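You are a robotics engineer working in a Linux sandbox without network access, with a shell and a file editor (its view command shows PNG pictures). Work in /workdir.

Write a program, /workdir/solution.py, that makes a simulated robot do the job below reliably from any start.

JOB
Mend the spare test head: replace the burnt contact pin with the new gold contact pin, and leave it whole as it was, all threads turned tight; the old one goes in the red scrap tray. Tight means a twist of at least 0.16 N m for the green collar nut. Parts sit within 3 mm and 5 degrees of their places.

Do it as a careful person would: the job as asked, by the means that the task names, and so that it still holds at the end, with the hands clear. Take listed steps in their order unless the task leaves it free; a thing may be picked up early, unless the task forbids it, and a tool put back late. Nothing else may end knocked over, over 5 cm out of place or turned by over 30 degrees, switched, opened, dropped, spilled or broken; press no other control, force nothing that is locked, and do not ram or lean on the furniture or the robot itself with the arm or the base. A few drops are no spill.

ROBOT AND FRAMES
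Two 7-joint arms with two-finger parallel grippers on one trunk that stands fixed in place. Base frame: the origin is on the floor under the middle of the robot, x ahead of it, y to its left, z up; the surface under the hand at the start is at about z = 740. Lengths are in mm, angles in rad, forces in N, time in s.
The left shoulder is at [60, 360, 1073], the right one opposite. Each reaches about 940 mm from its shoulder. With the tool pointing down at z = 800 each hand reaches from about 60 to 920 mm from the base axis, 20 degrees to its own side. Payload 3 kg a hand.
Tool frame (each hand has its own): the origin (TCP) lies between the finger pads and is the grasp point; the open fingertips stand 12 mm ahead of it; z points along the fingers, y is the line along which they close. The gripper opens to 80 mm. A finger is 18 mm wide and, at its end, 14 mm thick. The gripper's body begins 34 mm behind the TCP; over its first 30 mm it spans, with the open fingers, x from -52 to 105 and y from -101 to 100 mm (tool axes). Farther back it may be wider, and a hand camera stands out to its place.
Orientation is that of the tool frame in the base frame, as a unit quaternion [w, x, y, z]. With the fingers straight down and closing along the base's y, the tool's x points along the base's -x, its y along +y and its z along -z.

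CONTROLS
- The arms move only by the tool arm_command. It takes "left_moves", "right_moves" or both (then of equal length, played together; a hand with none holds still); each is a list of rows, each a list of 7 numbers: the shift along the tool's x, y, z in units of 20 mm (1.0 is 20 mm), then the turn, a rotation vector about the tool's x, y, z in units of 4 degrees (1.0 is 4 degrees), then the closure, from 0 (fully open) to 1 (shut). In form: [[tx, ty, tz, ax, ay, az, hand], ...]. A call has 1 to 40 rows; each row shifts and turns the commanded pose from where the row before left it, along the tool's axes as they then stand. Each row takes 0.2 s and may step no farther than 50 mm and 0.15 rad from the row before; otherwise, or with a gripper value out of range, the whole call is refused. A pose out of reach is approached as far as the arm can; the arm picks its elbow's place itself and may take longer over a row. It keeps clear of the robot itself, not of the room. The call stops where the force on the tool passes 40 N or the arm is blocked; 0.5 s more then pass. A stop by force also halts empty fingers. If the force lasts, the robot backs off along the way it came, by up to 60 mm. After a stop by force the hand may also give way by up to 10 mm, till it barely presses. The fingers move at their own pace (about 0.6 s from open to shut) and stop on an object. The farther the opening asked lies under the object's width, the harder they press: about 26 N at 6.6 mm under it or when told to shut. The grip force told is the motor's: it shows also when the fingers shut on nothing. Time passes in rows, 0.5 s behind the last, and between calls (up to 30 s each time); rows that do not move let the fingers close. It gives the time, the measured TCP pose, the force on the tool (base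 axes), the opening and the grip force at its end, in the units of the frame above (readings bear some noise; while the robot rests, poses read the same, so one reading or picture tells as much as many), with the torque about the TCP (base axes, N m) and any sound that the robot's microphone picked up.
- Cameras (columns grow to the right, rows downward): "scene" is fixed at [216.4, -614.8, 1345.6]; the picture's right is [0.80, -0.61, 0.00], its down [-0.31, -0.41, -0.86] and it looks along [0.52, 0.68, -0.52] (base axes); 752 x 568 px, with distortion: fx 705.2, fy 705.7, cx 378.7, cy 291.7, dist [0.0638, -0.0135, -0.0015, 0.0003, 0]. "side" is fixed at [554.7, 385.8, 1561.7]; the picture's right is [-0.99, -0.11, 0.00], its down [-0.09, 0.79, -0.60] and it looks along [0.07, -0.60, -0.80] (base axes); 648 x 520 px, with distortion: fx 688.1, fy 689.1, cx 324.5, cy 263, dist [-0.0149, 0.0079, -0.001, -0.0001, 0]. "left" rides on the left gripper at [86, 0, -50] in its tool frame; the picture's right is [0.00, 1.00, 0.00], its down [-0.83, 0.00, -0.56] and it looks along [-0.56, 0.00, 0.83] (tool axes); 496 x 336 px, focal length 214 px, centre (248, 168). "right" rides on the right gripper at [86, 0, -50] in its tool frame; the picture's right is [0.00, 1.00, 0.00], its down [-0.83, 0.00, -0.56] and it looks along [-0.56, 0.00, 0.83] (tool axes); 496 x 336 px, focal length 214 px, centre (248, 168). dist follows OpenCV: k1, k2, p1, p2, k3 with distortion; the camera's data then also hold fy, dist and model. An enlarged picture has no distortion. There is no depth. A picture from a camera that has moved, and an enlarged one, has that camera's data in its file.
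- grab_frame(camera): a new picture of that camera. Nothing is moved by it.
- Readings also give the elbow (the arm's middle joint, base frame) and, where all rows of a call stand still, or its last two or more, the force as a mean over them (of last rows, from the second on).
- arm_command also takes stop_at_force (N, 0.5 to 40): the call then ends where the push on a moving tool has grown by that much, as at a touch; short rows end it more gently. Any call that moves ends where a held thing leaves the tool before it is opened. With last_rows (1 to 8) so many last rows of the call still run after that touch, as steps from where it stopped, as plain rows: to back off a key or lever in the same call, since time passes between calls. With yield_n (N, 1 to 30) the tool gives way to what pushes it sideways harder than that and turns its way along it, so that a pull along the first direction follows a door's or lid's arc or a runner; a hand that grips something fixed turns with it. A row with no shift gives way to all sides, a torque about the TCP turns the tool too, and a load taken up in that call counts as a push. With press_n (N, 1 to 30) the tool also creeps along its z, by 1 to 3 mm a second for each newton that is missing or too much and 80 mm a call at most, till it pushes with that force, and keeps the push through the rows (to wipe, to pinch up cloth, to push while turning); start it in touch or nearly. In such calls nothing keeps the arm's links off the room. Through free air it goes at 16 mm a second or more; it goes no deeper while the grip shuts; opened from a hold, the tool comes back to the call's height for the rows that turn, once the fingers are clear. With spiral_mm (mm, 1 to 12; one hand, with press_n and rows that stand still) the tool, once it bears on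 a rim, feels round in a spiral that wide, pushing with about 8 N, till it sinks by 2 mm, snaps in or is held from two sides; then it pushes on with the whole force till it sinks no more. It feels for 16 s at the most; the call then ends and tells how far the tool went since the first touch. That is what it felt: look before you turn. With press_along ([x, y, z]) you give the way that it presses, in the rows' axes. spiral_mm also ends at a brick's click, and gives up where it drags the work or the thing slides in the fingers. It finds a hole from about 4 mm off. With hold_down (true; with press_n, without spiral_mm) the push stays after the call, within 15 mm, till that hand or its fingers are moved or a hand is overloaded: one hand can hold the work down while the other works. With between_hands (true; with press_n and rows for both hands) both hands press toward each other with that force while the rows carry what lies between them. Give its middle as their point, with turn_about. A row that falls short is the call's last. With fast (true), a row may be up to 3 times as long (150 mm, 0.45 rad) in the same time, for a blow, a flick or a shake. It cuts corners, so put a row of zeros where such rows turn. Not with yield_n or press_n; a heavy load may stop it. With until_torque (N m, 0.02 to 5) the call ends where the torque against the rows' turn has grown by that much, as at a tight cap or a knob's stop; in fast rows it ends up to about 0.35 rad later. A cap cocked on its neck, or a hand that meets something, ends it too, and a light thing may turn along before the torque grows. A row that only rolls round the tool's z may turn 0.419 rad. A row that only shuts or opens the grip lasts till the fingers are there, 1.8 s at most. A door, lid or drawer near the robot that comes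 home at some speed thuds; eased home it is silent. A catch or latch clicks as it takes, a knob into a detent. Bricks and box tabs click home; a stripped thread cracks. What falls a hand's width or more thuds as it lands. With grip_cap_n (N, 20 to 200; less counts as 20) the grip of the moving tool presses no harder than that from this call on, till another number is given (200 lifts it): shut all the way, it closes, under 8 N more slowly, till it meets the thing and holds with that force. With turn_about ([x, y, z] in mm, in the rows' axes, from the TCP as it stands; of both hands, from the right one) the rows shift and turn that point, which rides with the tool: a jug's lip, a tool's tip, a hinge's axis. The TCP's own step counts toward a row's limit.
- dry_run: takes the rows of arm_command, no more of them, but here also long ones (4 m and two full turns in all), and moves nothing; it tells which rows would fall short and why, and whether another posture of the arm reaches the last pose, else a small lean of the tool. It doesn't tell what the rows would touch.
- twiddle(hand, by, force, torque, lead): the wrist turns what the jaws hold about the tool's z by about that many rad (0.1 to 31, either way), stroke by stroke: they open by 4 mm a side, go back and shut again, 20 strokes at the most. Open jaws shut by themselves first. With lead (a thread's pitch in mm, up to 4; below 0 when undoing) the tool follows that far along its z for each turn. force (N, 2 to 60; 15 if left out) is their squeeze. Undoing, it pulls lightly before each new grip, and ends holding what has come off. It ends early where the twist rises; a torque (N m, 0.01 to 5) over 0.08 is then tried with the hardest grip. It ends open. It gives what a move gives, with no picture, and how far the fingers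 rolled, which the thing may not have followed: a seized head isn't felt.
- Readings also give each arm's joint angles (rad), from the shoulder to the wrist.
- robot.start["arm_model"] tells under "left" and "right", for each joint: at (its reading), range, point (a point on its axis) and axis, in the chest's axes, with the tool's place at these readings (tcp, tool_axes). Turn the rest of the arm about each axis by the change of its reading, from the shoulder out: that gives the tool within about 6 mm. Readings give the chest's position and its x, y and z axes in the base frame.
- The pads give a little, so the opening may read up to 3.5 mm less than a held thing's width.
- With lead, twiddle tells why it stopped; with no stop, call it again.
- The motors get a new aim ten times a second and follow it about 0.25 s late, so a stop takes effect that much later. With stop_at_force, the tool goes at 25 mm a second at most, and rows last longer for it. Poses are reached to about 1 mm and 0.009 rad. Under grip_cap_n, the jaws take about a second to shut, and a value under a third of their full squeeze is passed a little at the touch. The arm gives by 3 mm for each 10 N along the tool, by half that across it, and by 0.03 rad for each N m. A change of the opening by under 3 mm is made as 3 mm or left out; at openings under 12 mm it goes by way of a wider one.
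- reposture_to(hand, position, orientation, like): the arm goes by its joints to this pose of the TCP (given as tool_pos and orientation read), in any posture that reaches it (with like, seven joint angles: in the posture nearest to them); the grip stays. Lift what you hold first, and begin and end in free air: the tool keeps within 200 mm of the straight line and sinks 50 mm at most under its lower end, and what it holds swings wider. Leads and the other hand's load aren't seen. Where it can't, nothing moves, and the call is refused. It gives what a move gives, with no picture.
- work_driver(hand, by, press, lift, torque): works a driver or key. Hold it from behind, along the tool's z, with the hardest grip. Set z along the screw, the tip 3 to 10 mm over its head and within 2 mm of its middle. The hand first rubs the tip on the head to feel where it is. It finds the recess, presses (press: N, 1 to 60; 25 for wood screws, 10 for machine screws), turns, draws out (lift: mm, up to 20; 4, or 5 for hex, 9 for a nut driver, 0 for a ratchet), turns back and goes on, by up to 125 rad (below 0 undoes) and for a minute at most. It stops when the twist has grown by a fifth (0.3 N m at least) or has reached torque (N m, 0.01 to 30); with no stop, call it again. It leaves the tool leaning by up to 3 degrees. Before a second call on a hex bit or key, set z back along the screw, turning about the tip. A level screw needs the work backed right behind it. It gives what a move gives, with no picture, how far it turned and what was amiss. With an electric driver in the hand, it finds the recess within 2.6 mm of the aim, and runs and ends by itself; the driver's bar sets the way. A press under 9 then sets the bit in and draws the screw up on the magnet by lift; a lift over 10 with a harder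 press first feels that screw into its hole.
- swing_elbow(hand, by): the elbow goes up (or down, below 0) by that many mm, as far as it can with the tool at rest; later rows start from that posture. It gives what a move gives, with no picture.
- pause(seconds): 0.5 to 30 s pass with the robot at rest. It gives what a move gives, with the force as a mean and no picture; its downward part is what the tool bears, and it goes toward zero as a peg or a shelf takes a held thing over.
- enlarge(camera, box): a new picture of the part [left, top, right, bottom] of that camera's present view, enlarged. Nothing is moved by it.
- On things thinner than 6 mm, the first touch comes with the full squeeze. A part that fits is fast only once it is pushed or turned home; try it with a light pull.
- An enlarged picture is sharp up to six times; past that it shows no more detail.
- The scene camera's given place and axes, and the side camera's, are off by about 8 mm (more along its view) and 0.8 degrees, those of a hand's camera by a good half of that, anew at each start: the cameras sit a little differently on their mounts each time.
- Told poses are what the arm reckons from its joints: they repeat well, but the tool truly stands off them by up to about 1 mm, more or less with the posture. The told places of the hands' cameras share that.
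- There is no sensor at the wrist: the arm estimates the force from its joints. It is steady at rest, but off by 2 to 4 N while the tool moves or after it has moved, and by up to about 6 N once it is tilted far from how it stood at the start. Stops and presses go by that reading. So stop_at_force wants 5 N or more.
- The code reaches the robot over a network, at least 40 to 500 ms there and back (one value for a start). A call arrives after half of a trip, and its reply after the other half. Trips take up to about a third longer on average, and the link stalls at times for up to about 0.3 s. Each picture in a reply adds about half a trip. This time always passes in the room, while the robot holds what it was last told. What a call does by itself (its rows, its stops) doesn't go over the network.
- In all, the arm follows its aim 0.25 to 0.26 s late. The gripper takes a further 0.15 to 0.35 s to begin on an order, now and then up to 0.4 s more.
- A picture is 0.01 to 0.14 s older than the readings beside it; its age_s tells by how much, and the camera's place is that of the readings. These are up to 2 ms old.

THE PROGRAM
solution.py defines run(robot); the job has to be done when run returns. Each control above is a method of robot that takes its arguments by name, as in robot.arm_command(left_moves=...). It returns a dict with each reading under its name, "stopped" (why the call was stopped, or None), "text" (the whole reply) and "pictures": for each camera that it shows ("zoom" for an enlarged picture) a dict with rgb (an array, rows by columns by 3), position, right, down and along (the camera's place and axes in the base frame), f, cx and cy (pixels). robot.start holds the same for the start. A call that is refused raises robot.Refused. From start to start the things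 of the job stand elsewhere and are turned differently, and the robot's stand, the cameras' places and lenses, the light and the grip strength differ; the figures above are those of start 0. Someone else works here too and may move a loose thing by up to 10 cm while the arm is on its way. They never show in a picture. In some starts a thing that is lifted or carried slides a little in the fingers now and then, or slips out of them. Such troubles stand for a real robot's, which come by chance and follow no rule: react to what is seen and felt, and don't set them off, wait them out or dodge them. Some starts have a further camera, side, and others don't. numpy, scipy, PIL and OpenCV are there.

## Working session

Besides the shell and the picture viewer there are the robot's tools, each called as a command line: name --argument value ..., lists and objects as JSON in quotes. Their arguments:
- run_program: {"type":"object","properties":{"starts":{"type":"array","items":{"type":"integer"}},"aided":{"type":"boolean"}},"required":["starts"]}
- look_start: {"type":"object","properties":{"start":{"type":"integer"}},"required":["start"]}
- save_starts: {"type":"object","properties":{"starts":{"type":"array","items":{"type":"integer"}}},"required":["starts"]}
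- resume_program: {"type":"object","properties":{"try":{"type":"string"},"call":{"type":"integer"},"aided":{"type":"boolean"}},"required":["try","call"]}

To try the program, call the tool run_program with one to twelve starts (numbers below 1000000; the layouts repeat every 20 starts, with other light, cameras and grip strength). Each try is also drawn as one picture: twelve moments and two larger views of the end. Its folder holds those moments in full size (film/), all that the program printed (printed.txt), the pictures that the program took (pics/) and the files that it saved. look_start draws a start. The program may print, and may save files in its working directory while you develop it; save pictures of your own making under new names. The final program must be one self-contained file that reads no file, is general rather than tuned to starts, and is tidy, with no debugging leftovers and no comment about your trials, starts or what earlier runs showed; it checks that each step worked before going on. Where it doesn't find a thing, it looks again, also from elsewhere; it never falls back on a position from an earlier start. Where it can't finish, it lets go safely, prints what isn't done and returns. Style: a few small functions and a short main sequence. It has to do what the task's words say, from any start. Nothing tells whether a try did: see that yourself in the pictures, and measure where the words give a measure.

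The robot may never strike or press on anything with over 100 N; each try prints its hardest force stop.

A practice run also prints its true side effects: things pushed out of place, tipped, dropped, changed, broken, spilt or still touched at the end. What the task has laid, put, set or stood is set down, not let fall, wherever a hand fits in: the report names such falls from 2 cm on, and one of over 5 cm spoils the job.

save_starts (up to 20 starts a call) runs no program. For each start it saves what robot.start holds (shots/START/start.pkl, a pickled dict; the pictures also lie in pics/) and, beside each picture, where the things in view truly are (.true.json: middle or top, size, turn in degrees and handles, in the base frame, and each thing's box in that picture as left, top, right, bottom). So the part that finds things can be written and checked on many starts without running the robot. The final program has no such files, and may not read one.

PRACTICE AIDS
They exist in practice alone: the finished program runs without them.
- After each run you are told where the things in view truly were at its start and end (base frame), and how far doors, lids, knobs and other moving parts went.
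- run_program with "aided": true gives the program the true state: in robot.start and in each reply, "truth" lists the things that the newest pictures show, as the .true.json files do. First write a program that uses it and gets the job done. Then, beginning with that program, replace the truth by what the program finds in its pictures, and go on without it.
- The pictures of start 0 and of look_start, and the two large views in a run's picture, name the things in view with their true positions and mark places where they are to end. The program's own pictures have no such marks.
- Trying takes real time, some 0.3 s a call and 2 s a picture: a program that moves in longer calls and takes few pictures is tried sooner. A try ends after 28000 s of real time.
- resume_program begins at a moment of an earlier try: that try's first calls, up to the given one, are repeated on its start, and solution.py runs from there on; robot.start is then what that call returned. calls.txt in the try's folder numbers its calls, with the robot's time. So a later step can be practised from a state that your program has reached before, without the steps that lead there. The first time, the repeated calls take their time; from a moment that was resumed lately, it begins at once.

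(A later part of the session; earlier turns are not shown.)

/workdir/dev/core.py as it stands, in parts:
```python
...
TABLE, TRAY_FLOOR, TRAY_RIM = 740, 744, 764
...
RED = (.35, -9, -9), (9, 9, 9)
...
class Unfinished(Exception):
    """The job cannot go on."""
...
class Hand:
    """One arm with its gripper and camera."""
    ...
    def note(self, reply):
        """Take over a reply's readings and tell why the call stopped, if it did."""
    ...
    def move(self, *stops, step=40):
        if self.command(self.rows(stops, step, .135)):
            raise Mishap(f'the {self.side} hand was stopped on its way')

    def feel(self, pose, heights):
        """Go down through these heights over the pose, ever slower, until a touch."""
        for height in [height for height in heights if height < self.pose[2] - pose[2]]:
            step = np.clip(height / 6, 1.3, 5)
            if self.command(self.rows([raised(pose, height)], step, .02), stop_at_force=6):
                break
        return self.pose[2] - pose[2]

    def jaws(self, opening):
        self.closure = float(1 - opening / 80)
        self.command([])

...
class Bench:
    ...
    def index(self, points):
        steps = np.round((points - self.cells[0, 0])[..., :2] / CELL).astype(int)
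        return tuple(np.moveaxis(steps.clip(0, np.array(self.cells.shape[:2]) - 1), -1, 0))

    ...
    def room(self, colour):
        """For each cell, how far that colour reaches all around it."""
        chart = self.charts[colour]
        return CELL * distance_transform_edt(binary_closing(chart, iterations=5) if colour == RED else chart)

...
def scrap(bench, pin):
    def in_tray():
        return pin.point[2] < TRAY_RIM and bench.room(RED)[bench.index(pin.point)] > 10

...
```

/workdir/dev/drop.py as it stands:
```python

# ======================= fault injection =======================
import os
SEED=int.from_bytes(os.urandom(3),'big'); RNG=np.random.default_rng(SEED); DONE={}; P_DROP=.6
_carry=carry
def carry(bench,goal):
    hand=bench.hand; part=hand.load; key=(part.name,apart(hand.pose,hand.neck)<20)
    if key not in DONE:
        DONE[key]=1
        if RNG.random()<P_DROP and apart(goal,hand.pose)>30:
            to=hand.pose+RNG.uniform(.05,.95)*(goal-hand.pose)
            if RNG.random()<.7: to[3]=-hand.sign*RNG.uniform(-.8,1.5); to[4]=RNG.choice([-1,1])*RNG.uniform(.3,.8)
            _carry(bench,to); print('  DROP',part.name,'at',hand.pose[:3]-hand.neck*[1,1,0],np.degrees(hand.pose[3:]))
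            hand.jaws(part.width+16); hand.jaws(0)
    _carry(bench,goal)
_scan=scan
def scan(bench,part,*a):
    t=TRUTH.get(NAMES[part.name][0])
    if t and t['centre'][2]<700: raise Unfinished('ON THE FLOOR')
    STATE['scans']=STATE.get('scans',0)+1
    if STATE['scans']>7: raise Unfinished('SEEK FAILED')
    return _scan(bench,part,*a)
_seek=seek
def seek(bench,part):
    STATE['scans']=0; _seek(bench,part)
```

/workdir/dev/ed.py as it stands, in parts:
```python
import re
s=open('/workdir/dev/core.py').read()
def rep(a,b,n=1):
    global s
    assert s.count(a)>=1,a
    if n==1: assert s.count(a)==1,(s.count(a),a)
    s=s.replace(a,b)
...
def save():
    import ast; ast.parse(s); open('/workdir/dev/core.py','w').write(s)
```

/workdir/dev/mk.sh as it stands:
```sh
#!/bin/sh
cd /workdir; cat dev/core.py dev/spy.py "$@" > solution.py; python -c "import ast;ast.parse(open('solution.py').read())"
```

```bash
cd /workdir; cat > dev/torque.py <<'EOF'

def run(robot):
    hand = Hand(robot, 'right')
    xy = [650.2, -10.]
    hand.move(np.array([*xy, 900, 0, 0.]))
    hand.closure = 1 - 58 / 80
    hand.move(np.array([*xy, 850, 0, 0.]), step=10)
    hand.feel(np.array([*xy, 815., 0, 0]), (10, 0))
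    hand.jaws(0)
    def roll(deg):
        r = robot.arm_command(right_moves=[[0, 0, 0, 0, 0, deg / 4, 1.]] + [[0] * 6 + [1.]] * 3)
        hand.note(r)
        print('roll %+.1f yaw %.2f deg  Mz %.3f  w %.1f' % (deg, np.degrees(hand.pose[3]), r['right_moment'][2], hand.opening), r['stopped'] or '', flush=True)
    roll(0)
    for _ in range(6): roll(-.5)
    for _ in range(8): roll(-1)
    for _ in range(8): roll(-3)
    for _ in range(6): roll(-10)
EOF
cat dev/core.py dev/torque.py > solution.py
```

```text
(no output)
```

resume_program --try "026_start39" --call 269

```text
start 39: the program crashed; ended at 667 s after 0 calls; force stops 0; side effects: none; picture: runs/027_start39/film.png
truly, at the start (base frame, mm): gold contact pin middle [659.0, 183.0, 775.0], turned -113.0 degrees; steel nose sleeve middle [650.0, -10.0, 817.0], turned -90.0 degrees; green collar nut middle [650.0, -10.0, 803.0], turned -90.0 degrees; burnt contact pin middle [650.0, -10.0, 817.0], turned -90.0 degrees; red scrap tray top [660.0, -230.0, 744.0], turned -90.0 degrees; spare pin block middle [668.0, 204.0, 750.0], turned -113.0 degrees; leaflet middle [863.0, -182.0, 873.0], turned -86.0 degrees; red scrap tray middle [660.0, -230.0, 752.0], turned -90.0 degrees
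truly, at the end (base frame, mm): gold contact pin middle [650.0, -10.0, 817.0], turned -112.0 degrees; steel nose sleeve middle [650.0, -10.0, 817.0], turned -90.0 degrees; green collar nut middle [650.0, -10.0, 803.0], turned 88.0 degrees; burnt contact pin middle [665.0, -229.0, 750.0], turned -90.0 degrees; red scrap tray top [660.0, -230.0, 744.0], turned -90.0 degrees
Traceback (most recent call last):
  File "solution.py", line 898, in run
    hand = Hand(robot, 'right')
  File "solution.py", line 292, in __init__
    self.first = View(robot.start['pictures'][side], self.mount, 0), self.pose[:3], self.axes
                      ~~~~~~~~~~~~~~~~~~~~~~~^^^^^^
KeyError: 'right'
```

```bash
cd /workdir; sed -i "s/^    hand = Hand(robot, 'right')/    robot.start = robot.grab_frame(camera='right') | {k: v for k, v in robot.start.items() if k != 'pictures'}\n    hand = Hand(robot, 'right')/" dev/torque.py; cat dev/core.py dev/torque.py > solution.py
```

```text
(no output)
```

resume_program --try "026_start39" --call 269

```text
start 39: the program ran to its end; ended at 727 s after 35 calls; force stops 0; side effects: probe collar is still touched; picture: runs/028_start39/film.png
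truly, at the start (base frame, mm): gold contact pin middle [659.0, 183.0, 775.0], turned -113.0 degrees; steel nose sleeve middle [650.0, -10.0, 817.0], turned -90.0 degrees; green collar nut middle [650.0, -10.0, 803.0], turned -90.0 degrees; burnt contact pin middle [650.0, -10.0, 817.0], turned -90.0 degrees; red scrap tray top [660.0, -230.0, 744.0], turned -90.0 degrees; spare pin block middle [668.0, 204.0, 750.0], turned -113.0 degrees; leaflet middle [863.0, -182.0, 873.0], turned -86.0 degrees; red scrap tray middle [660.0, -230.0, 752.0], turned -90.0 degrees
truly, at the end (base frame, mm): gold contact pin middle [650.0, -10.0, 817.0], turned -112.0 degrees; steel nose sleeve middle [650.0, -10.0, 817.0], turned -90.0 degrees; green collar nut middle [650.0, -10.0, 803.0], turned -177.0 degrees; burnt contact pin middle [665.0, -229.0, 750.0], turned -90.0 degrees; red scrap tray top [660.0, -230.0, 744.0], turned -90.0 degrees; spare pin block middle [667.0, 203.0, 750.0], turned -113.0 degrees; red scrap tray middle [660.0, -230.0, 752.0], turned -90.0 degrees; leaflet middle [863.0, -182.0, 873.0], turned -86.0 degrees
roll +0.0 yaw -0.34 deg  Mz 0.100  w 39.2 
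roll -0.5 yaw -0.34 deg  Mz -0.090  w 39.2 
roll -0.5 yaw 0.34 deg  Mz -0.250  w 39.2 
roll -0.5 yaw 0.80 deg  Mz -0.410  w 39.2 
roll -0.5 yaw 1.26 deg  Mz -0.460  w 39.2 
roll -0.5 yaw 1.83 deg  Mz -0.360  w 39.2 
roll -0.5 yaw 2.41 deg  Mz -0.380  w 39.2 
roll -1.0 yaw 3.32 deg  Mz -0.280  w 39.2 
roll -1.0 yaw 4.24 deg  Mz -0.360  w 39.2 
roll -1.0 yaw 5.16 deg  Mz -0.170  w 39.2 
roll -1.0 yaw 6.31 deg  Mz -0.230  w 39.2 
roll -1.0 yaw 7.34 deg  Mz -0.280  w 39.2 
roll -1.0 yaw 8.49 deg  Mz -0.260  w 39.2 
roll -1.0 yaw 8.95 deg  Mz -0.240  w 39.2 
roll -1.0 yaw 10.21 deg  Mz -0.280  w 39.2 
roll -3.0 yaw 13.44 deg  Mz -0.120  w 39.2 
roll -3.0 yaw 16.44 deg  Mz -0.040  w 39.2 
roll -3.0 yaw 19.34 deg  Mz -0.170  w 39.2 
roll -3.0 yaw 22.73 deg  Mz -0.180  w 39.2 
roll -3.0 yaw 25.43 deg  Mz -0.110  w 39.2 
roll -3.0 yaw 28.71 deg  Mz -0.070  w 39.2 
roll -3.0 yaw 31.43 deg  Mz 0.020  w 39.2 
roll -3.0 yaw 34.55 deg  Mz 0.000  w 39.2 
roll -10.0 yaw 44.67 deg  Mz 0.050  w 39.2 
roll -10.0 yaw 54.67 deg  Mz 0.010  w 39.2 
roll -10.0 yaw 64.84 deg  Mz 0.040  w 39.2 
roll -10.0 yaw 74.72 deg  Mz -0.100  w 39.2 
roll -10.0 yaw 84.57 deg  Mz -0.060  w 39.2 
roll -10.0 yaw 94.62 deg  Mz 0.100  w 39.2
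```

```bash
cd /workdir; sh dev/mk.sh dev/drop.py
```

```text
(no output)
```

run_program --starts '[0,1,2,3,4,5]' --aided true

```text
start 0: the program ran to its end; ended at 313 s after 110 calls; force stops 0; side effects: probe head on the floor; picture: runs/029_start0/film.png
truly, at the start (base frame, mm): gold contact pin middle [613.0, 59.0, 775.0], turned -109.0 degrees; steel nose sleeve middle [700.0, -10.0, 817.0], turned -90.0 degrees; green collar nut middle [700.0, -10.0, 803.0], turned -90.0 degrees; burnt contact pin middle [700.0, -10.0, 817.0], turned -90.0 degrees; red scrap tray top [710.0, -230.0, 744.0], turned -90.0 degrees; red scrap tray middle [710.0, -230.0, 752.0], turned -90.0 degrees; spare pin block middle [620.0, 80.0, 750.0], turned -109.0 degrees; leaflet middle [940.0, -203.0, 873.0], turned -102.0 degrees
truly, at the end (base frame, mm): gold contact pin middle [612.0, 59.0, 775.0], turned -109.0 degrees; white pin insulator middle [701.0, -10.0, 815.0], turned -89.0 degrees; steel nose sleeve middle [254.0, -156.0, 14.0], turned -11.0 degrees; green collar nut middle [614.0, 21.0, 759.0], turned -84.0 degrees; burnt contact pin middle [700.0, -10.0, 817.0], turned -90.0 degrees; red scrap tray top [710.0, -230.0, 744.0], turned -90.0 degrees
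.  46.]*25 [-61.  78.]*28 [-109.   62.]*22 [-105.   90.]*27
  95.0 #26 scan gold pin: [616.  60. 772.] cpu 6 -> 0.68 mid [613.7  58.5 775. ] tilt 0.0 | err [ 0.7 -0.5 -0. ] true tilt 0 0.27/135 0.20/133 0.14/180
  95.0 #26 seek gold pin: mid [613.7  58.5 775. ] tilt 0.0 | err [ 0.7 -0.5 -0. ] true tilt 0
 109.5 #27 confirm collar nut: True [0.54] mid [700.7 -11.1 802.5] tilt 0.0 | err [ 0.7 -1.1 -0.5] true tilt 0
 109.5 #28 plan collar nut: right grasp [700.7 -11.1 813.5] [0. 0.] touch 0 spot [596. -40. 740.] n 1 lee 0 dry 1
 114.1 #29 confirm collar nut: True [0.53] mid [700.6 -10.9 802.5] tilt 0.0 | err [ 0.6 -0.9 -0.5] true tilt 0
      twiddle -31 t 194.3 [700.3, -10.4, 817.1] w 60.4 rolled  -16.755 strokes: 6
      ** truth green collar nut [700.0, -10.0, 807.0] -> [700.0, -11.0, 813.0] tilt 0
      twiddle -31 t 212.4 [700.1, -11.2, 822.5] w 39.1 rolled  -3.142 strokes: 2 stopped: it has come off its thread and is still held
      ** truth green collar nut [700.0, -11.0, 813.0] -> [700.0, -10.0, 807.0] tilt 0
 218.8 #29 pick collar nut: w 39.1 hold [0.3 0.5 0.2]
  DROP collar nut at [-72.8 -20.8 804.8] [63.6 41. ]
Trying again: the collar nut slipped out of the fingers.
 247.4 #32 changes collar nut: [-85.  27.]*5 [-65.  43.]*25 [-105.   43.]*21 [-65.  11.] [-105.   11.]*28 [31. 15.]
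 258.8 #35 scan collar nut: [616.  16. 750.] cpu 8 -> 0.76 mid [615.2  19.8 760.4] tilt 137.7 | err [ 1.2 -1.2  1.4] true tilt 136 0.62/42 0.43/28 0.41/155
 258.8 #35 seek collar nut: mid [615.2  19.8 760.4] tilt 137.7 | err [ 1.2 -1.2  1.4] true tilt 136
 271.3 #37 confirm nose sleeve: True [0.52] mid [701.4 -10.9 816.5] tilt 0.0 | err [ 1.4 -0.9 -0.5] true tilt 0
 271.3 #38 plan nose sleeve: right grasp [701.4 -10.9 819.5] [0. 0.] touch 0 spot [596. -60. 740.] n 1 lee 0 dry 3
 276.1 #39 confirm nose sleeve: True [0.59] mid [700.9 -11.  816.5] tilt 0.0 | err [ 0.9 -1.  -0.5] true tilt 0
 287.4 #39 pick nose sleeve: w 24.8 hold [-0.3 -0.5 -0.3]
      fell short 291.4 [690.8, -15.9, 881.8] 
  DROP nose sleeve at [ -9.8  -4.9 881.8] [ 21.7 -23.2]
Trying again: the nose sleeve slipped out of the fingers.
      ** truth steel nose sleeve [245.0, -155.0, 14.0] -> [254.0, -156.0, 14.0] tilt 95
 308.1 #42 changes nose sleeve: [ 31. -17.] [31. 15.] [-85.  27.] [11. -1.] [-105.   11.] [-17.  -1.]
Stopped: ON THE FLOOR. Not done: take off the nose sleeve, take off the insulator, scrap the burnt pin, fit the gold pin, fit the insulator, fit the nose sleeve, tighten the collar nut.

start 1: the program ran to its end; ended at 836 s after 354 calls; force stops 0; side effects: none; picture: runs/029_start1/film.png
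truly, at the start (base frame, mm): gold contact pin middle [687.0, 71.0, 775.0], turned -98.0 degrees; steel nose sleeve middle [650.0, -60.0, 817.0], turned -90.0 degrees; green collar nut middle [650.0, -60.0, 803.0], turned -90.0 degrees; burnt contact pin middle [650.0, -60.0, 817.0], turned -90.0 degrees; red scrap tray top [660.0, -280.0, 744.0], turned -90.0 degrees; spare pin block middle [690.0, 93.0, 750.0], turned -98.0 degrees; red scrap tray middle [660.0, -280.0, 752.0], turned -90.0 degrees; leaflet middle [871.0, -329.0, 873.0], turned -97.0 degrees
truly, at the end (base frame, mm): gold contact pin middle [650.0, -60.0, 817.0], turned -99.0 degrees; white pin insulator middle [650.0, -60.0, 815.0], turned -21.0 degrees; steel nose sleeve middle [650.0, -60.0, 817.0], turned -90.0 degrees; green collar nut middle [650.0, -60.0, 803.0], turned -18.0 degrees; burnt contact pin middle [661.0, -288.0, 750.0], turned -90.0 degrees; red scrap tray top [660.0, -280.0, 744.0], turned -90.0 degrees
.1 -61.2 875.6] tilt 0.2 | err [-0.9 -0.2 -0.4] true tilt 0
 606.1 #88 lower nose sleeve: [649.6 -60.1 819.5] tool [0.  0.5]
 607.8 #89 confirm nose sleeve: True [0.65] mid [649.6 -60.  816.5] tilt 0.0 | err [-0.4 -0.  -0.5] true tilt 0
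 610.5 #91 confirm collar nut: True [0.77] mid [415.9 -52.8 748.5] tilt 180.0 | err [-1.1 -0.8 -0.5] true tilt 180
 610.5 #92 plan collar nut: right grasp [415.9 -52.8 756.9] [  0. -45.] touch 0 spot [544. -76. 740.] n 2 lee 0 dry 17
 615.6 #93 confirm collar nut: True [0.79] mid [416.6 -52.5 748.5] tilt 180.0 | err [-0.4 -0.5 -0.5] true tilt 180
 626.1 #93 pick collar nut: w 39.2 hold [-11.3  -0.1  11. ]
  DROP collar nut at [-153.5   -3.2  812.8] [80.5 45.1]
Trying again: the collar nut slipped out of the fingers.
 649.4 #96 changes collar nut: [-149.    4.]*2 [ 39. 132.] [-125.   -4.]*26 [-173.   12.]*25 [31. 16.] [ 31. -16.]
 659.3 #99 scan collar nut: [500. -56. 750.] cpu 8 -> 0.71 mid [498.6 -58.4 759.7] tilt 90.1 | err [-0.4 -0.4 -0.3] true tilt 90 0.66/89 0.33/44 0.32/135
 659.3 #99 seek collar nut: mid [498.6 -58.4 759.7] tilt 90.1 | err [-0.4 -0.4 -0.3] true tilt 90
      dry right hand would fall short: row 16, 17, 18, 19, 20 (row 16: the arm is stretched; short by 13.0 mm and 0.419 
 669.4 #100 plan collar nut: right grasp [499.8 -51.5 759.7] [259.8  15. ] touch 12 spot [649.1 -60.4 799. ] n 1 lee 0 dry 20
 679.7 #101 confirm collar nut: True [0.85] mid [498.9 -58.4 759.7] tilt 90.1 | err [-0.1 -0.4 -0.3] true tilt 90
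 690.4 #101 pick collar nut: w 38.4 hold [-0.3  0.4  0.8]
      dry right hand would fall short: row 7, 8, 9, 10, 11 (row 7: the arm is stretched; short by 18.0 mm and 0.419 rad;
 698.2 #102 inspect collar nut: [0.59] hold [0.2 0.6 1.2] axis [ 55.5  -0.1 -14.3] mid [649.  -60.7 868.9] tilt 0.4 | err [-1.   0.3 -0.1] true tilt 0
 716.1 #102 lower collar nut: [649.5 -60.1 814.5] tool [120.2 -75.3]
 720.8 #103 confirm collar nut: True [0.57] mid [649.2 -60.3 807.5] tilt 0.0 | err [-0.8 -0.3  0.5] true tilt 0
 723.9 #105 confirm collar nut: True [0.56] mid [649.2 -60.4 807.5] tilt 0.0 | err [-0.8 -0.4  0.5] true tilt 0
      twiddle 25 t 802.2 [650.0, -60.0, 813.8] w 58.5 rolled  17.453 strokes: 7
      twiddle 25 t 827.0 [649.6, -59.7, 814.1] w 58.0 rolled  1.117 strokes: 3 stopped: the twist at the wrist rose to the torque asked for
 832.1 #106 confirm collar nut: True [0.58] mid [649.3 -60.2 802.5] tilt 0.0 | err [-0.7 -0.2 -0.5] true tilt 0
 832.1 #106 tighten collar nut: 
The test head is mended.

start 2: the program ran to its end; ended at 1268 s after 510 calls; force stops 0; side effects: none; picture: runs/029_start2/film.png
truly, at the start (base frame, mm): gold contact pin middle [661.0, 107.0, 775.0], turned -129.0 degrees; steel nose sleeve middle [600.0, -10.0, 817.0], turned -90.0 degrees; green collar nut middle [600.0, -10.0, 803.0], turned -90.0 degrees; burnt contact pin middle [600.0, -10.0, 817.0], turned -90.0 degrees; red scrap tray top [610.0, -230.0, 744.0], turned -90.0 degrees; red scrap tray middle [610.0, -230.0, 752.0], turned -90.0 degrees; spare pin block middle [675.0, 124.0, 750.0], turned -129.0 degrees; leaflet middle [831.0, -282.0, 873.0], turned -93.0 degrees
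truly, at the end (base frame, mm): gold contact pin middle [600.0, -10.0, 817.0], turned 87.0 degrees; white pin insulator middle [600.0, -9.0, 815.0], turned 12.0 degrees; steel nose sleeve middle [600.0, -10.0, 817.0], turned -44.0 degrees; green collar nut middle [600.0, -10.0, 803.0], turned 74.0 degrees; burnt contact pin middle [615.0, -231.0, 750.0], turned -90.0 degrees; red scrap tray top [610.0, -230.0, 744.0], turned -90.0 degrees
]*11 [-108.  -35.] [0. 1.] [-164. -183.]
 985.9 #136 scan nose sleeve: [632. -24. 761.] cpu 23 -> 0.13 mid [622.1  -7.1 763. ] tilt 112.6 | err [170.1 215.9   9. ] true tilt 95 0.11/124 0.09/66 0.09/105
1017.9 #139 scan nose sleeve: [628.   8. 761.] cpu 23 -> 0.20 mid [609.7  -7.5 781. ] tilt 147.8 | err [157.7 215.5  27. ] true tilt 95 0.15/40 0.13/96 0.08/64
1049.8 #142 scan nose sleeve: [ 452. -212.  750.] cpu 11 -> 0.51 mid [ 452.4 -221.8  752.9] tilt 94.9 | err [ 0.4  1.2 -1.1] true tilt 95 0.29/122 0.28/82 0.26/120
1049.8 #142 seek nose sleeve: mid [ 452.4 -221.8  752.9] tilt 94.9 | err [ 0.4  1.2 -1.1] true tilt 95
1062.3 #143 plan nose sleeve: right grasp [ 449.4 -221.2  756.2] [167.1 -45. ] touch 0 spot [599.8  -9.3 802. ] n 1 lee 0 dry 28
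1070.7 #144 confirm nose sleeve: True [0.5] mid [ 451.6 -221.9  752.9] tilt 94.9 | err [-0.4  1.1 -1.1] true tilt 95
1081.2 #144 pick nose sleeve: w 24.4 hold [-1.7 -0.   2.7]
1089.8 #145 inspect nose sleeve: [0.46] hold [-1.7  0.4  3.3] axis [-42.1   0.5 -38.8] mid [601.4  -9.8 874.2] tilt 2.5 | err [0.4 0.2 0.2] true tilt 0
1107.0 #145 lower nose sleeve: [600.3  -8.9 819.5] tool [-0.1 47.6]
1109.3 #146 confirm nose sleeve: True [0.6] mid [600.   -8.1 816.5] tilt 0.0 | err [ 0.   0.9 -0.5] true tilt 0
1111.6 #148 confirm collar nut: True [0.83] mid [491.8 -43.9 748.5] tilt 0.0 | err [-0.2  0.1 -0.5] true tilt 0
1111.6 #149 plan collar nut: right grasp [491.8 -43.9 755.5] [0. 0.] touch 0 spot [599.8  -9.3 799. ] n 1 lee 0 dry 30
1115.9 #150 confirm collar nut: True [0.81] mid [491.7 -43.8 748.5] tilt 0.0 | err [-0.3  0.2 -0.5] true tilt 0
1127.0 #150 pick collar nut: w 38.4 hold [ 0.1  0.  -0.1]
1132.8 #151 inspect collar nut: [0.79] hold [0.5 1.  3.6] axis [  0.1   0.9 -57.3] mid [599.7  -9.6 864.3] tilt 0.5 | err [-0.3  0.4  0.3] true tilt 0
1149.3 #151 lower collar nut: [599.5  -9.1 814.5] tool [0.2 0.1]
1150.4 #152 confirm collar nut: True [0.55] mid [599.6  -9.3 807.5] tilt 0.0 | err [-0.4  0.7  0.5] true tilt 0
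1153.7 #154 confirm collar nut: True [0.55] mid [599.8  -9.5 807.5] tilt 0.0 | err [-0.2  0.5  0.5] true tilt 0
      twiddle 25 t 1232.8 [599.9, -10.8, 814.3] w 58.4 rolled  17.453 strokes: 7
      twiddle 25 t 1258.2 [599.7, -10.2, 814.6] w 58.9 rolled  1.466 strokes: 3 stopped: the twist at the wrist rose to the torque asked for
1264.0 #155 confirm collar nut: True [0.54] mid [599.9  -9.4 802.5] tilt 0.0 | err [-0.1  0.6 -0.5] true tilt 0
1264.0 #155 tighten collar nut: 
The test head is mended.

start 3: the program ran to its end; ended at 1056 s after 436 calls; force stops 0; side effects: none; picture: runs/029_start3/film.png
truly, at the start (base frame, mm): gold contact pin middle [516.0, 255.0, 775.0], turned -83.0 degrees; steel nose sleeve middle [550.0, 40.0, 817.0], turned -90.0 degrees; green collar nut middle [550.0, 40.0, 803.0], turned -90.0 degrees; burnt contact pin middle [550.0, 40.0, 817.0], turned -90.0 degrees; red scrap tray top [560.0, -180.0, 744.0], turned -90.0 degrees; spare pin block middle [513.0, 277.0, 750.0], turned -83.0 degrees; leaflet middle [773.0, -111.0, 873.0], turned -85.0 degrees; red scrap tray middle [560.0, -180.0, 752.0], turned -90.0 degrees
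truly, at the end (base frame, mm): gold contact pin middle [550.0, 40.0, 817.0], turned 160.0 degrees; white pin insulator middle [550.0, 40.0, 815.0], turned -87.0 degrees; steel nose sleeve middle [550.0, 40.0, 817.0], turned -76.0 degrees; green collar nut middle [550.0, 40.0, 803.0], turned 100.0 degrees; burnt contact pin middle [575.0, -137.0, 758.0], turned 140.0 degrees; red scrap tray top [560.0, -180.0, 744.0], turned -90.0 degrees; spare pin block middle [513.0, 277.0, 750.0], turned -83.0 degrees
 the tool; the commanded pose is now the 
Trying again: the collar nut slipped out of the fingers.
 826.4 #110 changes collar nut: [-105.  -15.]*1 [-113.  -39.]*27 [-33. 217.] [-85. -31.]*25 [-97.   9.]*24 [-125.    1.]*26
 837.1 #113 scan collar nut: [444.  24. 750.] cpu 8 -> 0.90 mid [444.6  23.8 749. ] tilt 0.0 | err [-0.4 -1.2  0. ] true tilt 0 0.61/180 0.31/142 0.31/38
 837.1 #113 seek collar nut: mid [444.6  23.8 749. ] tilt 0.0 | err [-0.4 -1.2  0. ] true tilt 0
 847.2 #114 plan collar nut: right grasp [444.6  23.8 756. ] [0. 0.] touch 0 spot [549.4  39.1 799. ] n 1 lee 0 dry 25
      ** truth green collar nut [445.0, 25.0, 749.0] -> [458.0, 82.0, 749.0] tilt 0
      ** truth green collar nut [458.0, 82.0, 749.0] -> [462.0, 101.0, 749.0] tilt 0
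 851.3 #115 confirm collar nut: False [0.0] mid [444.6  23.8 749. ] tilt 0.0 | err [-17.4 -77.2   0. ] true tilt 0
Trying again: the collar nut has moved.
      ** truth green collar nut [462.0, 101.0, 749.0] -> [464.0, 109.0, 749.0] tilt 0
 865.2 #118 changes collar nut: [-85.  69.]*1 [-93.  45.]*26 [-77.  93.]*24 [-33. 217.] [-65.  53.]*26 [-105.   85.]*25
 879.7 #121 scan collar nut: [464. 108. 750.] cpu 8 -> 0.90 mid [464.5 108.6 748.1] tilt 0.0 | err [ 0.5 -0.4 -0.9] true tilt 0 0.61/180 0.32/142 0.31/143
 879.7 #121 seek collar nut: mid [464.5 108.6 748.1] tilt 0.0 | err [ 0.5 -0.4 -0.9] true tilt 0
 889.7 #122 plan collar nut: left grasp [464.5 108.6 755.1] [-30.   0.] touch 0 spot [549.8  39.3 799. ] n 1 lee 0 dry 26
 894.4 #123 confirm collar nut: True [0.84] mid [464.4 108.7 748.1] tilt 0.0 | err [ 0.4 -0.3 -0.9] true tilt 0
 905.4 #123 pick collar nut: w 38.8 hold [ 0.4 -0.1 -0.6]
 911.3 #124 inspect collar nut: [0.79] hold [ 0.7 -0.7 -0.9] axis [  0.    0.4 -57.3] mid [549.2  39.3 868.6] tilt 0.6 | err [ 0.2 -0.7 -0.4] true tilt 1
 928.7 #124 lower collar nut: [549.8  39.3 814.5] tool [0.1 0.2]
 936.1 #125 confirm collar nut: True [0.53] mid [549.2  38.8 807.5] tilt 0.0 | err [-0.8 -1.2  0.5] true tilt 0
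 939.6 #127 confirm collar nut: True [0.53] mid [549.3  39.  807.5] tilt 0.0 | err [-0.7 -1.   0.5] true tilt 0
      twiddle 25 t 1018.8 [549.7, 39.5, 814.8] w 59.5 rolled  17.279 strokes: 7
      twiddle 25 t 1044.9 [549.9, 39.7, 814.5] w 59.2 rolled  1.518 strokes: 3 stopped: the twist at the wrist rose to the torque asked for
1051.3 #128 confirm collar nut: True [0.54] mid [549.4  39.  802.5] tilt 0.0 | err [-0.6 -1.  -0.5] true tilt 0
1051.3 #128 tighten collar nut: 
The test head is mended.

start 4: the program ran to its end; ended at 1160 s after 503 calls; force stops 1, the hardest at 54 N; side effects: none; picture: runs/029_start4/film.png
truly, at the start (base frame, mm): gold contact pin middle [630.0, 319.0, 775.0], turned -109.0 degrees; steel nose sleeve middle [600.0, 90.0, 817.0], turned -90.0 degrees; green collar nut middle [600.0, 90.0, 803.0], turned -90.0 degrees; burnt contact pin middle [600.0, 90.0, 817.0], turned -90.0 degrees; red scrap tray top [610.0, -130.0, 744.0], turned -90.0 degrees; spare pin block middle [638.0, 339.0, 750.0], turned -109.0 degrees; red scrap tray middle [610.0, -130.0, 752.0], turned -90.0 degrees; leaflet middle [798.0, -150.0, 873.0], turned -85.0 degrees
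truly, at the end (base frame, mm): gold contact pin middle [600.0, 90.0, 817.0], turned -106.0 degrees; white pin insulator middle [600.0, 90.0, 815.0], turned -90.0 degrees; steel nose sleeve middle [600.0, 90.0, 817.0], turned -116.0 degrees; green collar nut middle [600.0, 90.0, 803.0], turned 99.0 degrees; burnt contact pin middle [609.0, -127.0, 750.0], turned 90.0 degrees; red scrap tray top [610.0, -130.0, 744.0], turned -90.0 degrees; spare pin block middle [638.0, 340.0, 750.0], turned -110.0 degrees
.7  0.2 -0.4] true tilt 180
 924.2 #133 plan collar nut: right grasp [366.7  89.2 757. ] [  0. -45.] touch 0 spot [496.  76. 740.] n 2 lee 0 dry 30
 929.5 #134 confirm collar nut: True [0.79] mid [366.9  89.6 748.6] tilt 180.0 | err [ 0.9  0.6 -0.4] true tilt 180
 940.3 #134 pick collar nut: w 39.1 hold [-10.9  -0.7  10.4]
 944.7 #135 inspect collar nut: [0.75] hold [-10.5   0.3  12.8] axis [-41.   -0.5  40. ] mid [491.7  80.8 797.5] tilt 104.3 | err [ 0.7 -0.2 -1.5] true tilt 105
      ** truth green collar nut [489.0, 80.0, 761.0] -> [482.0, 81.0, 760.0] tilt 90
 959.0 #135 lower collar nut: [496.   76.8 759.8] tool [-30.3  29.1]
 961.1 #136 confirm collar nut: False [0.09] mid [490.   80.3 759.8] tilt 90.0 | err [ 8.  -0.7 -0.2] true tilt 90
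 971.2 #139 changes collar nut: [-116.  -10.]*2 [-108.   14.]*25 [ 32. 230.] [-124.  -34.]*26 [32. 18.] [ 32. -14.]
 981.5 #142 scan collar nut: [484.  80. 750.] cpu 10 -> 0.66 mid [482.7  81.6 759.4] tilt 90.8 | err [ 0.7  0.6 -0.6] true tilt 90 0.64/89 0.31/143 0.30/143
 981.5 #142 seek collar nut: mid [482.7  81.6 759.4] tilt 90.8 | err [ 0.7  0.6 -0.6] true tilt 90
      dry right hand would fall short: row 13, 14, 15, 16 (row 13: the arm is stretched; short by 2.0 mm and 0.157 rad; 
 992.4 #143 plan collar nut: right grasp [488.8  78.2 759.3] [150.6  15. ] touch 1 spot [600.3  90.3 799. ] n 1 lee 0 dry 33
1000.0 #144 confirm collar nut: True [0.84] mid [481.8  81.6 759.4] tilt 90.8 | err [-0.2  0.6 -0.6] true tilt 90
1010.7 #144 pick collar nut: w 38.8 hold [ 1.   0.1 -0.5]
      dry right hand would fall short: row 7, 8, 9, 10 (row 7: the arm is stretched; short by 3.0 mm and 0.175 rad; anot
1016.9 #145 inspect collar nut: [0.81] hold [ 0.8  0.1 -0.4] axis [ 55.7   1.3 -13.4] mid [600.3  89.7 869.6] tilt 1.4 | err [ 0.3  0.7 -0.4] true tilt 1
1035.0 #145 lower collar nut: [600.6  89.7 814.5] tool [180.  -76.4]
1041.1 #146 confirm collar nut: True [0.57] mid [600.2  90.5 807.5] tilt 0.0 | err [0.2 0.5 0.5] true tilt 0
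1044.6 #148 confirm collar nut: True [0.55] mid [599.9  90.4 807.5] tilt 0.0 | err [-0.1  0.4  0.5] true tilt 0
      twiddle 25 t 1124.0 [600.1, 90.1, 814.3] w 59.5 rolled  17.279 strokes: 7
      twiddle 25 t 1150.1 [599.8, 89.9, 813.5] w 58.6 rolled  1.484 strokes: 3 stopped: the twist at the wrist rose to the torque asked for
1155.3 #149 confirm collar nut: True [0.56] mid [600.2  90.3 802.5] tilt 0.0 | err [ 0.2  0.3 -0.5] true tilt 0
1155.3 #149 tighten collar nut: 
The test head is mended.

start 5: the program ran to its end; ended at 748 s after 361 calls; force stops 0; side effects: probe collar on the floor; picture: runs/029_start5/film.png
truly, at the start (base frame, mm): gold contact pin middle [578.0, 158.0, 775.0], turned -120.0 degrees; steel nose sleeve middle [600.0, 40.0, 817.0], turned -90.0 degrees; green collar nut middle [600.0, 40.0, 803.0], turned -90.0 degrees; burnt contact pin middle [600.0, 40.0, 817.0], turned -90.0 degrees; red scrap tray top [610.0, -180.0, 744.0], turned -90.0 degrees; spare pin block middle [590.0, 177.0, 750.0], turned -120.0 degrees; red scrap tray middle [610.0, -180.0, 752.0], turned -90.0 degrees; leaflet middle [856.0, -112.0, 873.0], turned -86.0 degrees
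truly, at the end (base frame, mm): gold contact pin middle [600.0, 40.0, 817.0], turned -118.0 degrees; white pin insulator middle [600.0, 40.0, 815.0], turned 95.0 degrees; steel nose sleeve middle [600.0, 40.0, 817.0], turned 120.0 degrees; green collar nut middle [6022.0, -954.0, 20.0], turned -149.0 degrees; burnt contact pin middle [588.0, -153.0, 750.0], turned -146.0 degrees; red scrap tray top [610.0, -180.0, 744.0], turned -90.0 degrees
.21/19
 632.0 #100 seek nose sleeve: mid [386.7  51.7 753.7] tilt 92.9 | err [ 0.7  0.7 -0.3] true tilt 95
 642.4 #101 plan nose sleeve: right grasp [389.6  50.9 756.7] [-15.2 -45. ] touch 0 spot [599.3  40.1 802. ] n 1 lee 0 dry 17
 646.9 #102 confirm nose sleeve: True [0.41] mid [387.2  51.3 753.7] tilt 92.9 | err [ 1.2  0.3 -0.3] true tilt 95
 656.6 #102 pick nose sleeve: w 24.7 hold [-2.1 -0.5  2.1]
 663.9 #103 inspect nose sleeve: [0.57] hold [-1.9  0.3  1.7] axis [-41.8  -0.1 -39.2] mid [598.9  40.8 875.2] tilt 1.2 | err [-0.1 -0.2  1.2] true tilt 2
 680.4 #103 lower nose sleeve: [599.2  40.4 819.5] tool [-0.1 46.9]
 682.6 #104 confirm nose sleeve: True [0.56] mid [599.1  40.5 816.5] tilt 0.0 | err [ 0.1  0.5 -0.5] true tilt 0
 684.5 #106 confirm collar nut: False [0.0] mid [511.1  28.3 748.2] tilt 0.0 | err [-21.9 -34.7  -0.8] true tilt 0
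 693.9 #109 changes collar nut: [-67.  24.]*1 [-59.  -0.]*24 [-59.  48.]*26 [-19. 120.] [-87.   8.]*26 [-87.  40.]*27
 703.3 #112 scan collar nut: [532.  64. 750.] cpu 8 -> 0.86 mid [532.5  63.4 748.5] tilt 0.0 | err [-0.5  0.4 -0.5] true tilt 0 0.58/180 0.36/136 0.34/44
 703.3 #112 seek collar nut: mid [532.5  63.4 748.5] tilt 0.0 | err [-0.5  0.4 -0.5] true tilt 0
 712.5 #113 plan collar nut: right grasp [532.5  63.4 755.9] [ 0. 15.] touch 0 spot [599.3  40.1 799. ] n 1 lee 0 dry 19
 716.0 #114 confirm collar nut: True [0.82] mid [532.   63.3 748.5] tilt 0.0 | err [-1.   0.3 -0.5] true tilt 0
 726.2 #114 pick collar nut: w 38.9 hold [-0.5  0.2  0.9]
  DROP collar nut at [-16.5   4.7 876.1] [-18.3  17.8]
Trying again: the collar nut slipped out of the fingers.
      ** truth green collar nut [433.0, 34.0, 32.0] -> [1448.0, -85.0, 20.0] tilt 90
      ** truth green collar nut [1448.0, -85.0, 20.0] -> [2586.0, -311.0, 20.0] tilt 90
      ** truth green collar nut [2586.0, -311.0, 20.0] -> [2637.0, -321.0, 20.0] tilt 90
      ** truth green collar nut [2637.0, -321.0, 20.0] -> [4444.0, -662.0, 20.0] tilt 90
      ** truth green collar nut [4444.0, -662.0, 20.0] -> [4482.0, -669.0, 20.0] tilt 90
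      ** truth green collar nut [4482.0, -669.0, 20.0] -> [5323.0, -823.0, 20.0] tilt 90
      ** truth green collar nut [5323.0, -823.0, 20.0] -> [5349.0, -828.0, 20.0] tilt 90
 743.8 #117 changes collar nut: [-19. 120.] [ 33. -16.] [33. 16.] [ -35. -172.] [  5. 132.] [ -15. -188.]
Stopped: ON THE FLOOR. Not done: tighten the collar nut.
      ** truth green collar nut [5349.0, -828.0, 20.0] -> [6022.0, -954.0, 20.0] tilt 90
```

```bash
cd /workdir; grep -n -B12 -A14 -E "stop .*force|stopped on its way" runs/029_start4/printed.txt | cut -c1-250 | head -70; echo ----; grep -n -E "burnt" runs/029_start3/printed.txt | cut -c1-230
```

```text
34- 329.7 #50 plan burnt pin: right grasp [600.   90.5 818. ] [ 0. 30.] touch 0 spot [ 608.1 -126.6  744. ] n 4 lee 0 dry 7
35- 335.2 #51 confirm burnt pin: True [0.74] mid [599.4  90.6 817.5] tilt 0.0 | err [-0.6  0.6  0.5] true tilt 0
36- 345.4 #51 pick burnt pin: w 10.8 hold [ 0.6 -0.3 -0. ]
37-      stop 348.6 from [600.   90.7 818.4] of 29 [602.4, 31.3, 818.7] F [-1.6, -1.0, 0.8] w 0.0 stopped in row 11 (right hand): the held thing left the tool; the commanded pose is now th 
38-Trying again: the burnt pin slipped out of the fingers.
39- 361.4 #54 changes burnt pin: [ 40. -30.]*4 [ 16. -42.]*24 [ 64. -22.]*28 [32. 18.] [-212.    2.] [ 24. -10.]*28
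40- 371.6 #57 scan burnt pin: [640.  60. 761.] cpu 15 -> 0.57 mid [639.8  57.4 756.6] tilt 91.0 | err [0.8 1.4 0.6] true tilt 90 0.27/87 0.22/23 0.21/81
41- 371.6 #57 seek burnt pin: mid [639.8  57.4 756.6] tilt 91.0 | err [0.8 1.4 0.6] true tilt 90
42- 388.9 #58 plan burnt pin: right NONE spot [ 611.7 -129.2  744. ] n 4 lee 0 dry 8
43- 388.9 #58 plan burnt pin: right grasp [640.2  57.6 764.6] [-30.   0.] touch 0 spot [496. 148. 740.] n 4 lee 0 dry 9
44- 393.1 #59 confirm burnt pin: True [0.54] mid [639.1  57.4 756.6] tilt 91.0 | err [0.1 1.4 0.6] true tilt 90
45-      ** truth burnt contact pin [639.0, 56.0, 756.0] -> [630.0, 40.0, 760.0] tilt 78
46:      stop 403.6 from [639.4  57.3 764.8] of 1 [631.0, 40.6, 764.4] F [-0.7, 0.0, -0.2] w 14.9 stopped in row 1 (right hand): the force on the tool passed its limit at 54 N (the reading 
47- 403.6 #59 pick burnt pin: w 14.9 hold [-0.   0.3  8.2]
48-Trying again: the burnt pin slipped out of the fingers.
49- 423.3 #62 changes burnt pin: [ 28. -46.]*3 [  4. -38.]*28 [ 32. -18.]*29 [32. 18.] [-212.    2.] [-236.   -6.]
50- 433.3 #65 scan burnt pin: [628.  44. 761.] cpu 12 -> 0.62 mid [631.9  43.9 759.5] tilt 78.1 | err [ 0.9  0.9 -0.5] true tilt 79 0.24/43 0.24/95 0.22/59
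51- 433.3 #65 seek burnt pin: mid [631.9  43.9 759.5] tilt 78.1 | err [ 0.9  0.9 -0.5] true tilt 79
52- 447.5 #66 plan burnt pin: right NONE spot [ 612. -128.  744.] n 4 lee 0 dry 10
53- 447.5 #66 plan burnt pin: right grasp [632.3  43.8 763.9] [-30.   0.] touch 2 spot [496. 148. 740.] n 4 lee 0 dry 11
54- 451.7 #67 confirm burnt pin: True [0.64] mid [631.7  44.3 759.5] tilt 78.1 | err [ 0.7  1.3 -0.5] true tilt 79
55- 461.9 #67 pick burnt pin: w 10.5 hold [0.3 0.1 3.9]
56-Trying again: the burnt pin stopped 16 mm short.
57-Trying again: the burnt pin stopped 8 mm short.
58- 500.6 #70 inspect burnt pin: [0.16] hold [ 5.6  1.  14.7] axis [-55.3   9.8 -11.4] mid [494.4 149.3 784.6] tilt 55.7 | err [-5.6  1.3 -7.4] true tilt 48
59-      ** truth burnt contact pin [502.0, 146.0, 762.0] -> [507.0, 146.0, 746.0] tilt 90
60- 513.7 #70 lower burnt pin: [496.7 147.3 745.9] tool [ 0.  23.5]
----
31: 332.6 #45 confirm burnt pin: True [0.8] mid [549.1  38.7 817.5] tilt 0.0 | err [-0.9 -1.3  0.5] true tilt 0
32: 332.6 #46 plan burnt pin: right grasp [549.1  38.7 818. ] [ 0. 30.] touch 0 spot [ 560. -178.  744.] n 4 lee 0 dry 7
33: 337.9 #47 confirm burnt pin: True [0.78] mid [548.9  38.2 817.5] tilt 0.0 | err [-1.1 -1.8  0.5] true tilt 0
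34: 348.3 #47 pick burnt pin: w 10.9 hold [ 0.3 -0.4 -0.2]
35:  DROP burnt pin at [   6.8 -155.6  796.3] [ 14.1 -27.9]
36:Trying again: the burnt pin slipped out of the fingers.
37: 371.6 #50 changes burnt pin: [  27. -179.]*3 [   7. -163.]*23 [  35. -203.]*28 [31. 13.] [ 31. -15.] [-105.  -15.]
38: 382.3 #53 scan burnt pin: [ 576. -140.  750.] cpu 7 -> 0.76 mid [ 573.9 -137.8  759.1] tilt 67.9 | err [-1.1 -0.8  1.1] true tilt 68 0.39/83 0.33/116 0.26/76
39: 382.3 #53 seek burnt pin: mid [ 573.9 -137.8  759.1] tilt 67.9 | err [-1.1 -0.8  1.1] true tilt 68
```

View /workdir/runs/029_start3/film.png

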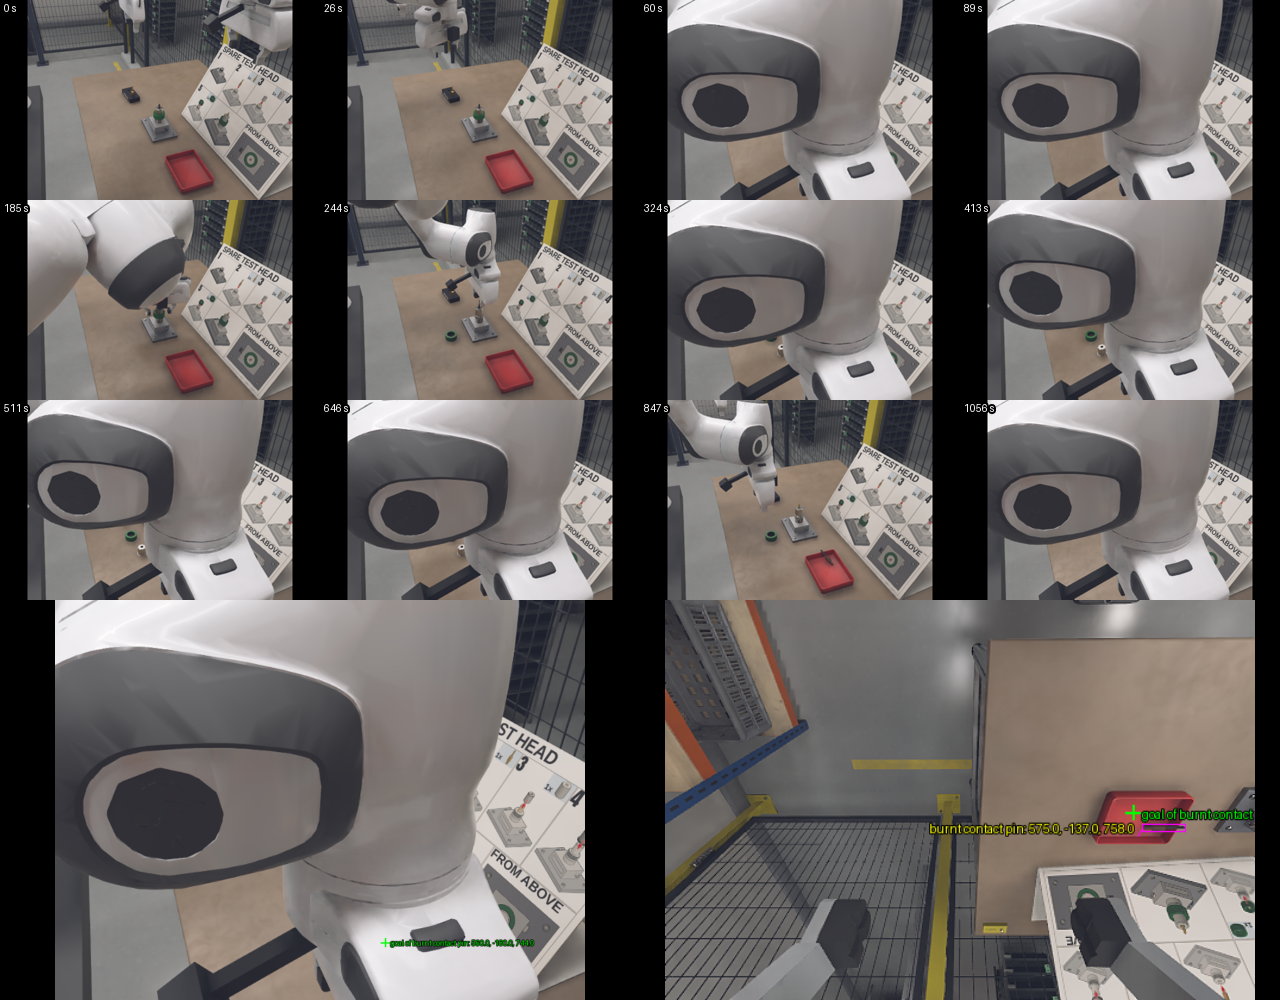

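```bash
cd /workdir; cp dev/core.py dev/core_v4.py; cat dev/ed.py; python - <<'EOF'
import sys
sys.path.insert(0,'/workdir/dev'); import ed; from ed import *
rep("return pin.point[2] < TRAY_RIM and bench.room(RED)[bench.index(pin.point)] > 10","return pin.point[2] < TRAY_FLOOR + 10 and bench.room(RED)[bench.index(pin.point)] > 10")
save()
EOF
cat > dev/rim.py <<'EOF'

# ======================= lay the burnt pin on the tray's rim, several times =======================
import os
RNG=np.random.default_rng(int.from_bytes(os.urandom(3),'big')); COUNT=[0]
_carry=carry
def carry(bench,goal):
    hand=bench.hand; part=hand.load
    if part.name=='burnt pin' and COUNT[0]<3 and bench.room(RED)[bench.index(goal[:3])]>20:
        COUNT[0]+=1
        to=goal.copy(); a=RNG.uniform(0,6.28); d=np.array([np.cos(a),np.sin(a)]); d/=abs(d).max()
        d[0]=min(d[0],.3); to[:2]+=d*[38,52]*RNG.uniform(.8,1.)
        _carry(bench,to); print('  DROP',part.name,'at',hand.pose[:3]-hand.neck*[1,1,0],np.degrees(hand.pose[3:]))
        hand.jaws(part.width+16); hand.jaws(0)
    _carry(bench,goal)
def fit(bench,part): raise Unfinished('END OF TEST')
EOF
sh dev/mk.sh dev/rim.py; diff dev/core.py dev/core_v4.py
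```

```text
import re
s=open('/workdir/dev/core.py').read()
def rep(a,b,n=1):
    global s
    assert s.count(a)>=1,a
    if n==1: assert s.count(a)==1,(s.count(a),a)
    s=s.replace(a,b)
def repdef(name,new):
    global s
    i=s.index('\ndef %s('%name)+1
    j=re.search(r'\n\n\n|\n?\Z',s[i:]).start()+i
    s=s[:i]+new.strip('\n')+s[j:]
def save():
    import ast; ast.parse(s); open('/workdir/dev/core.py','w').write(s)
819c819
<         return pin.point[2] < TRAY_FLOOR + 10 and bench.room(RED)[bench.index(pin.point)] > 10
---
>         return pin.point[2] < TRAY_RIM and bench.room(RED)[bench.index(pin.point)] > 10
```

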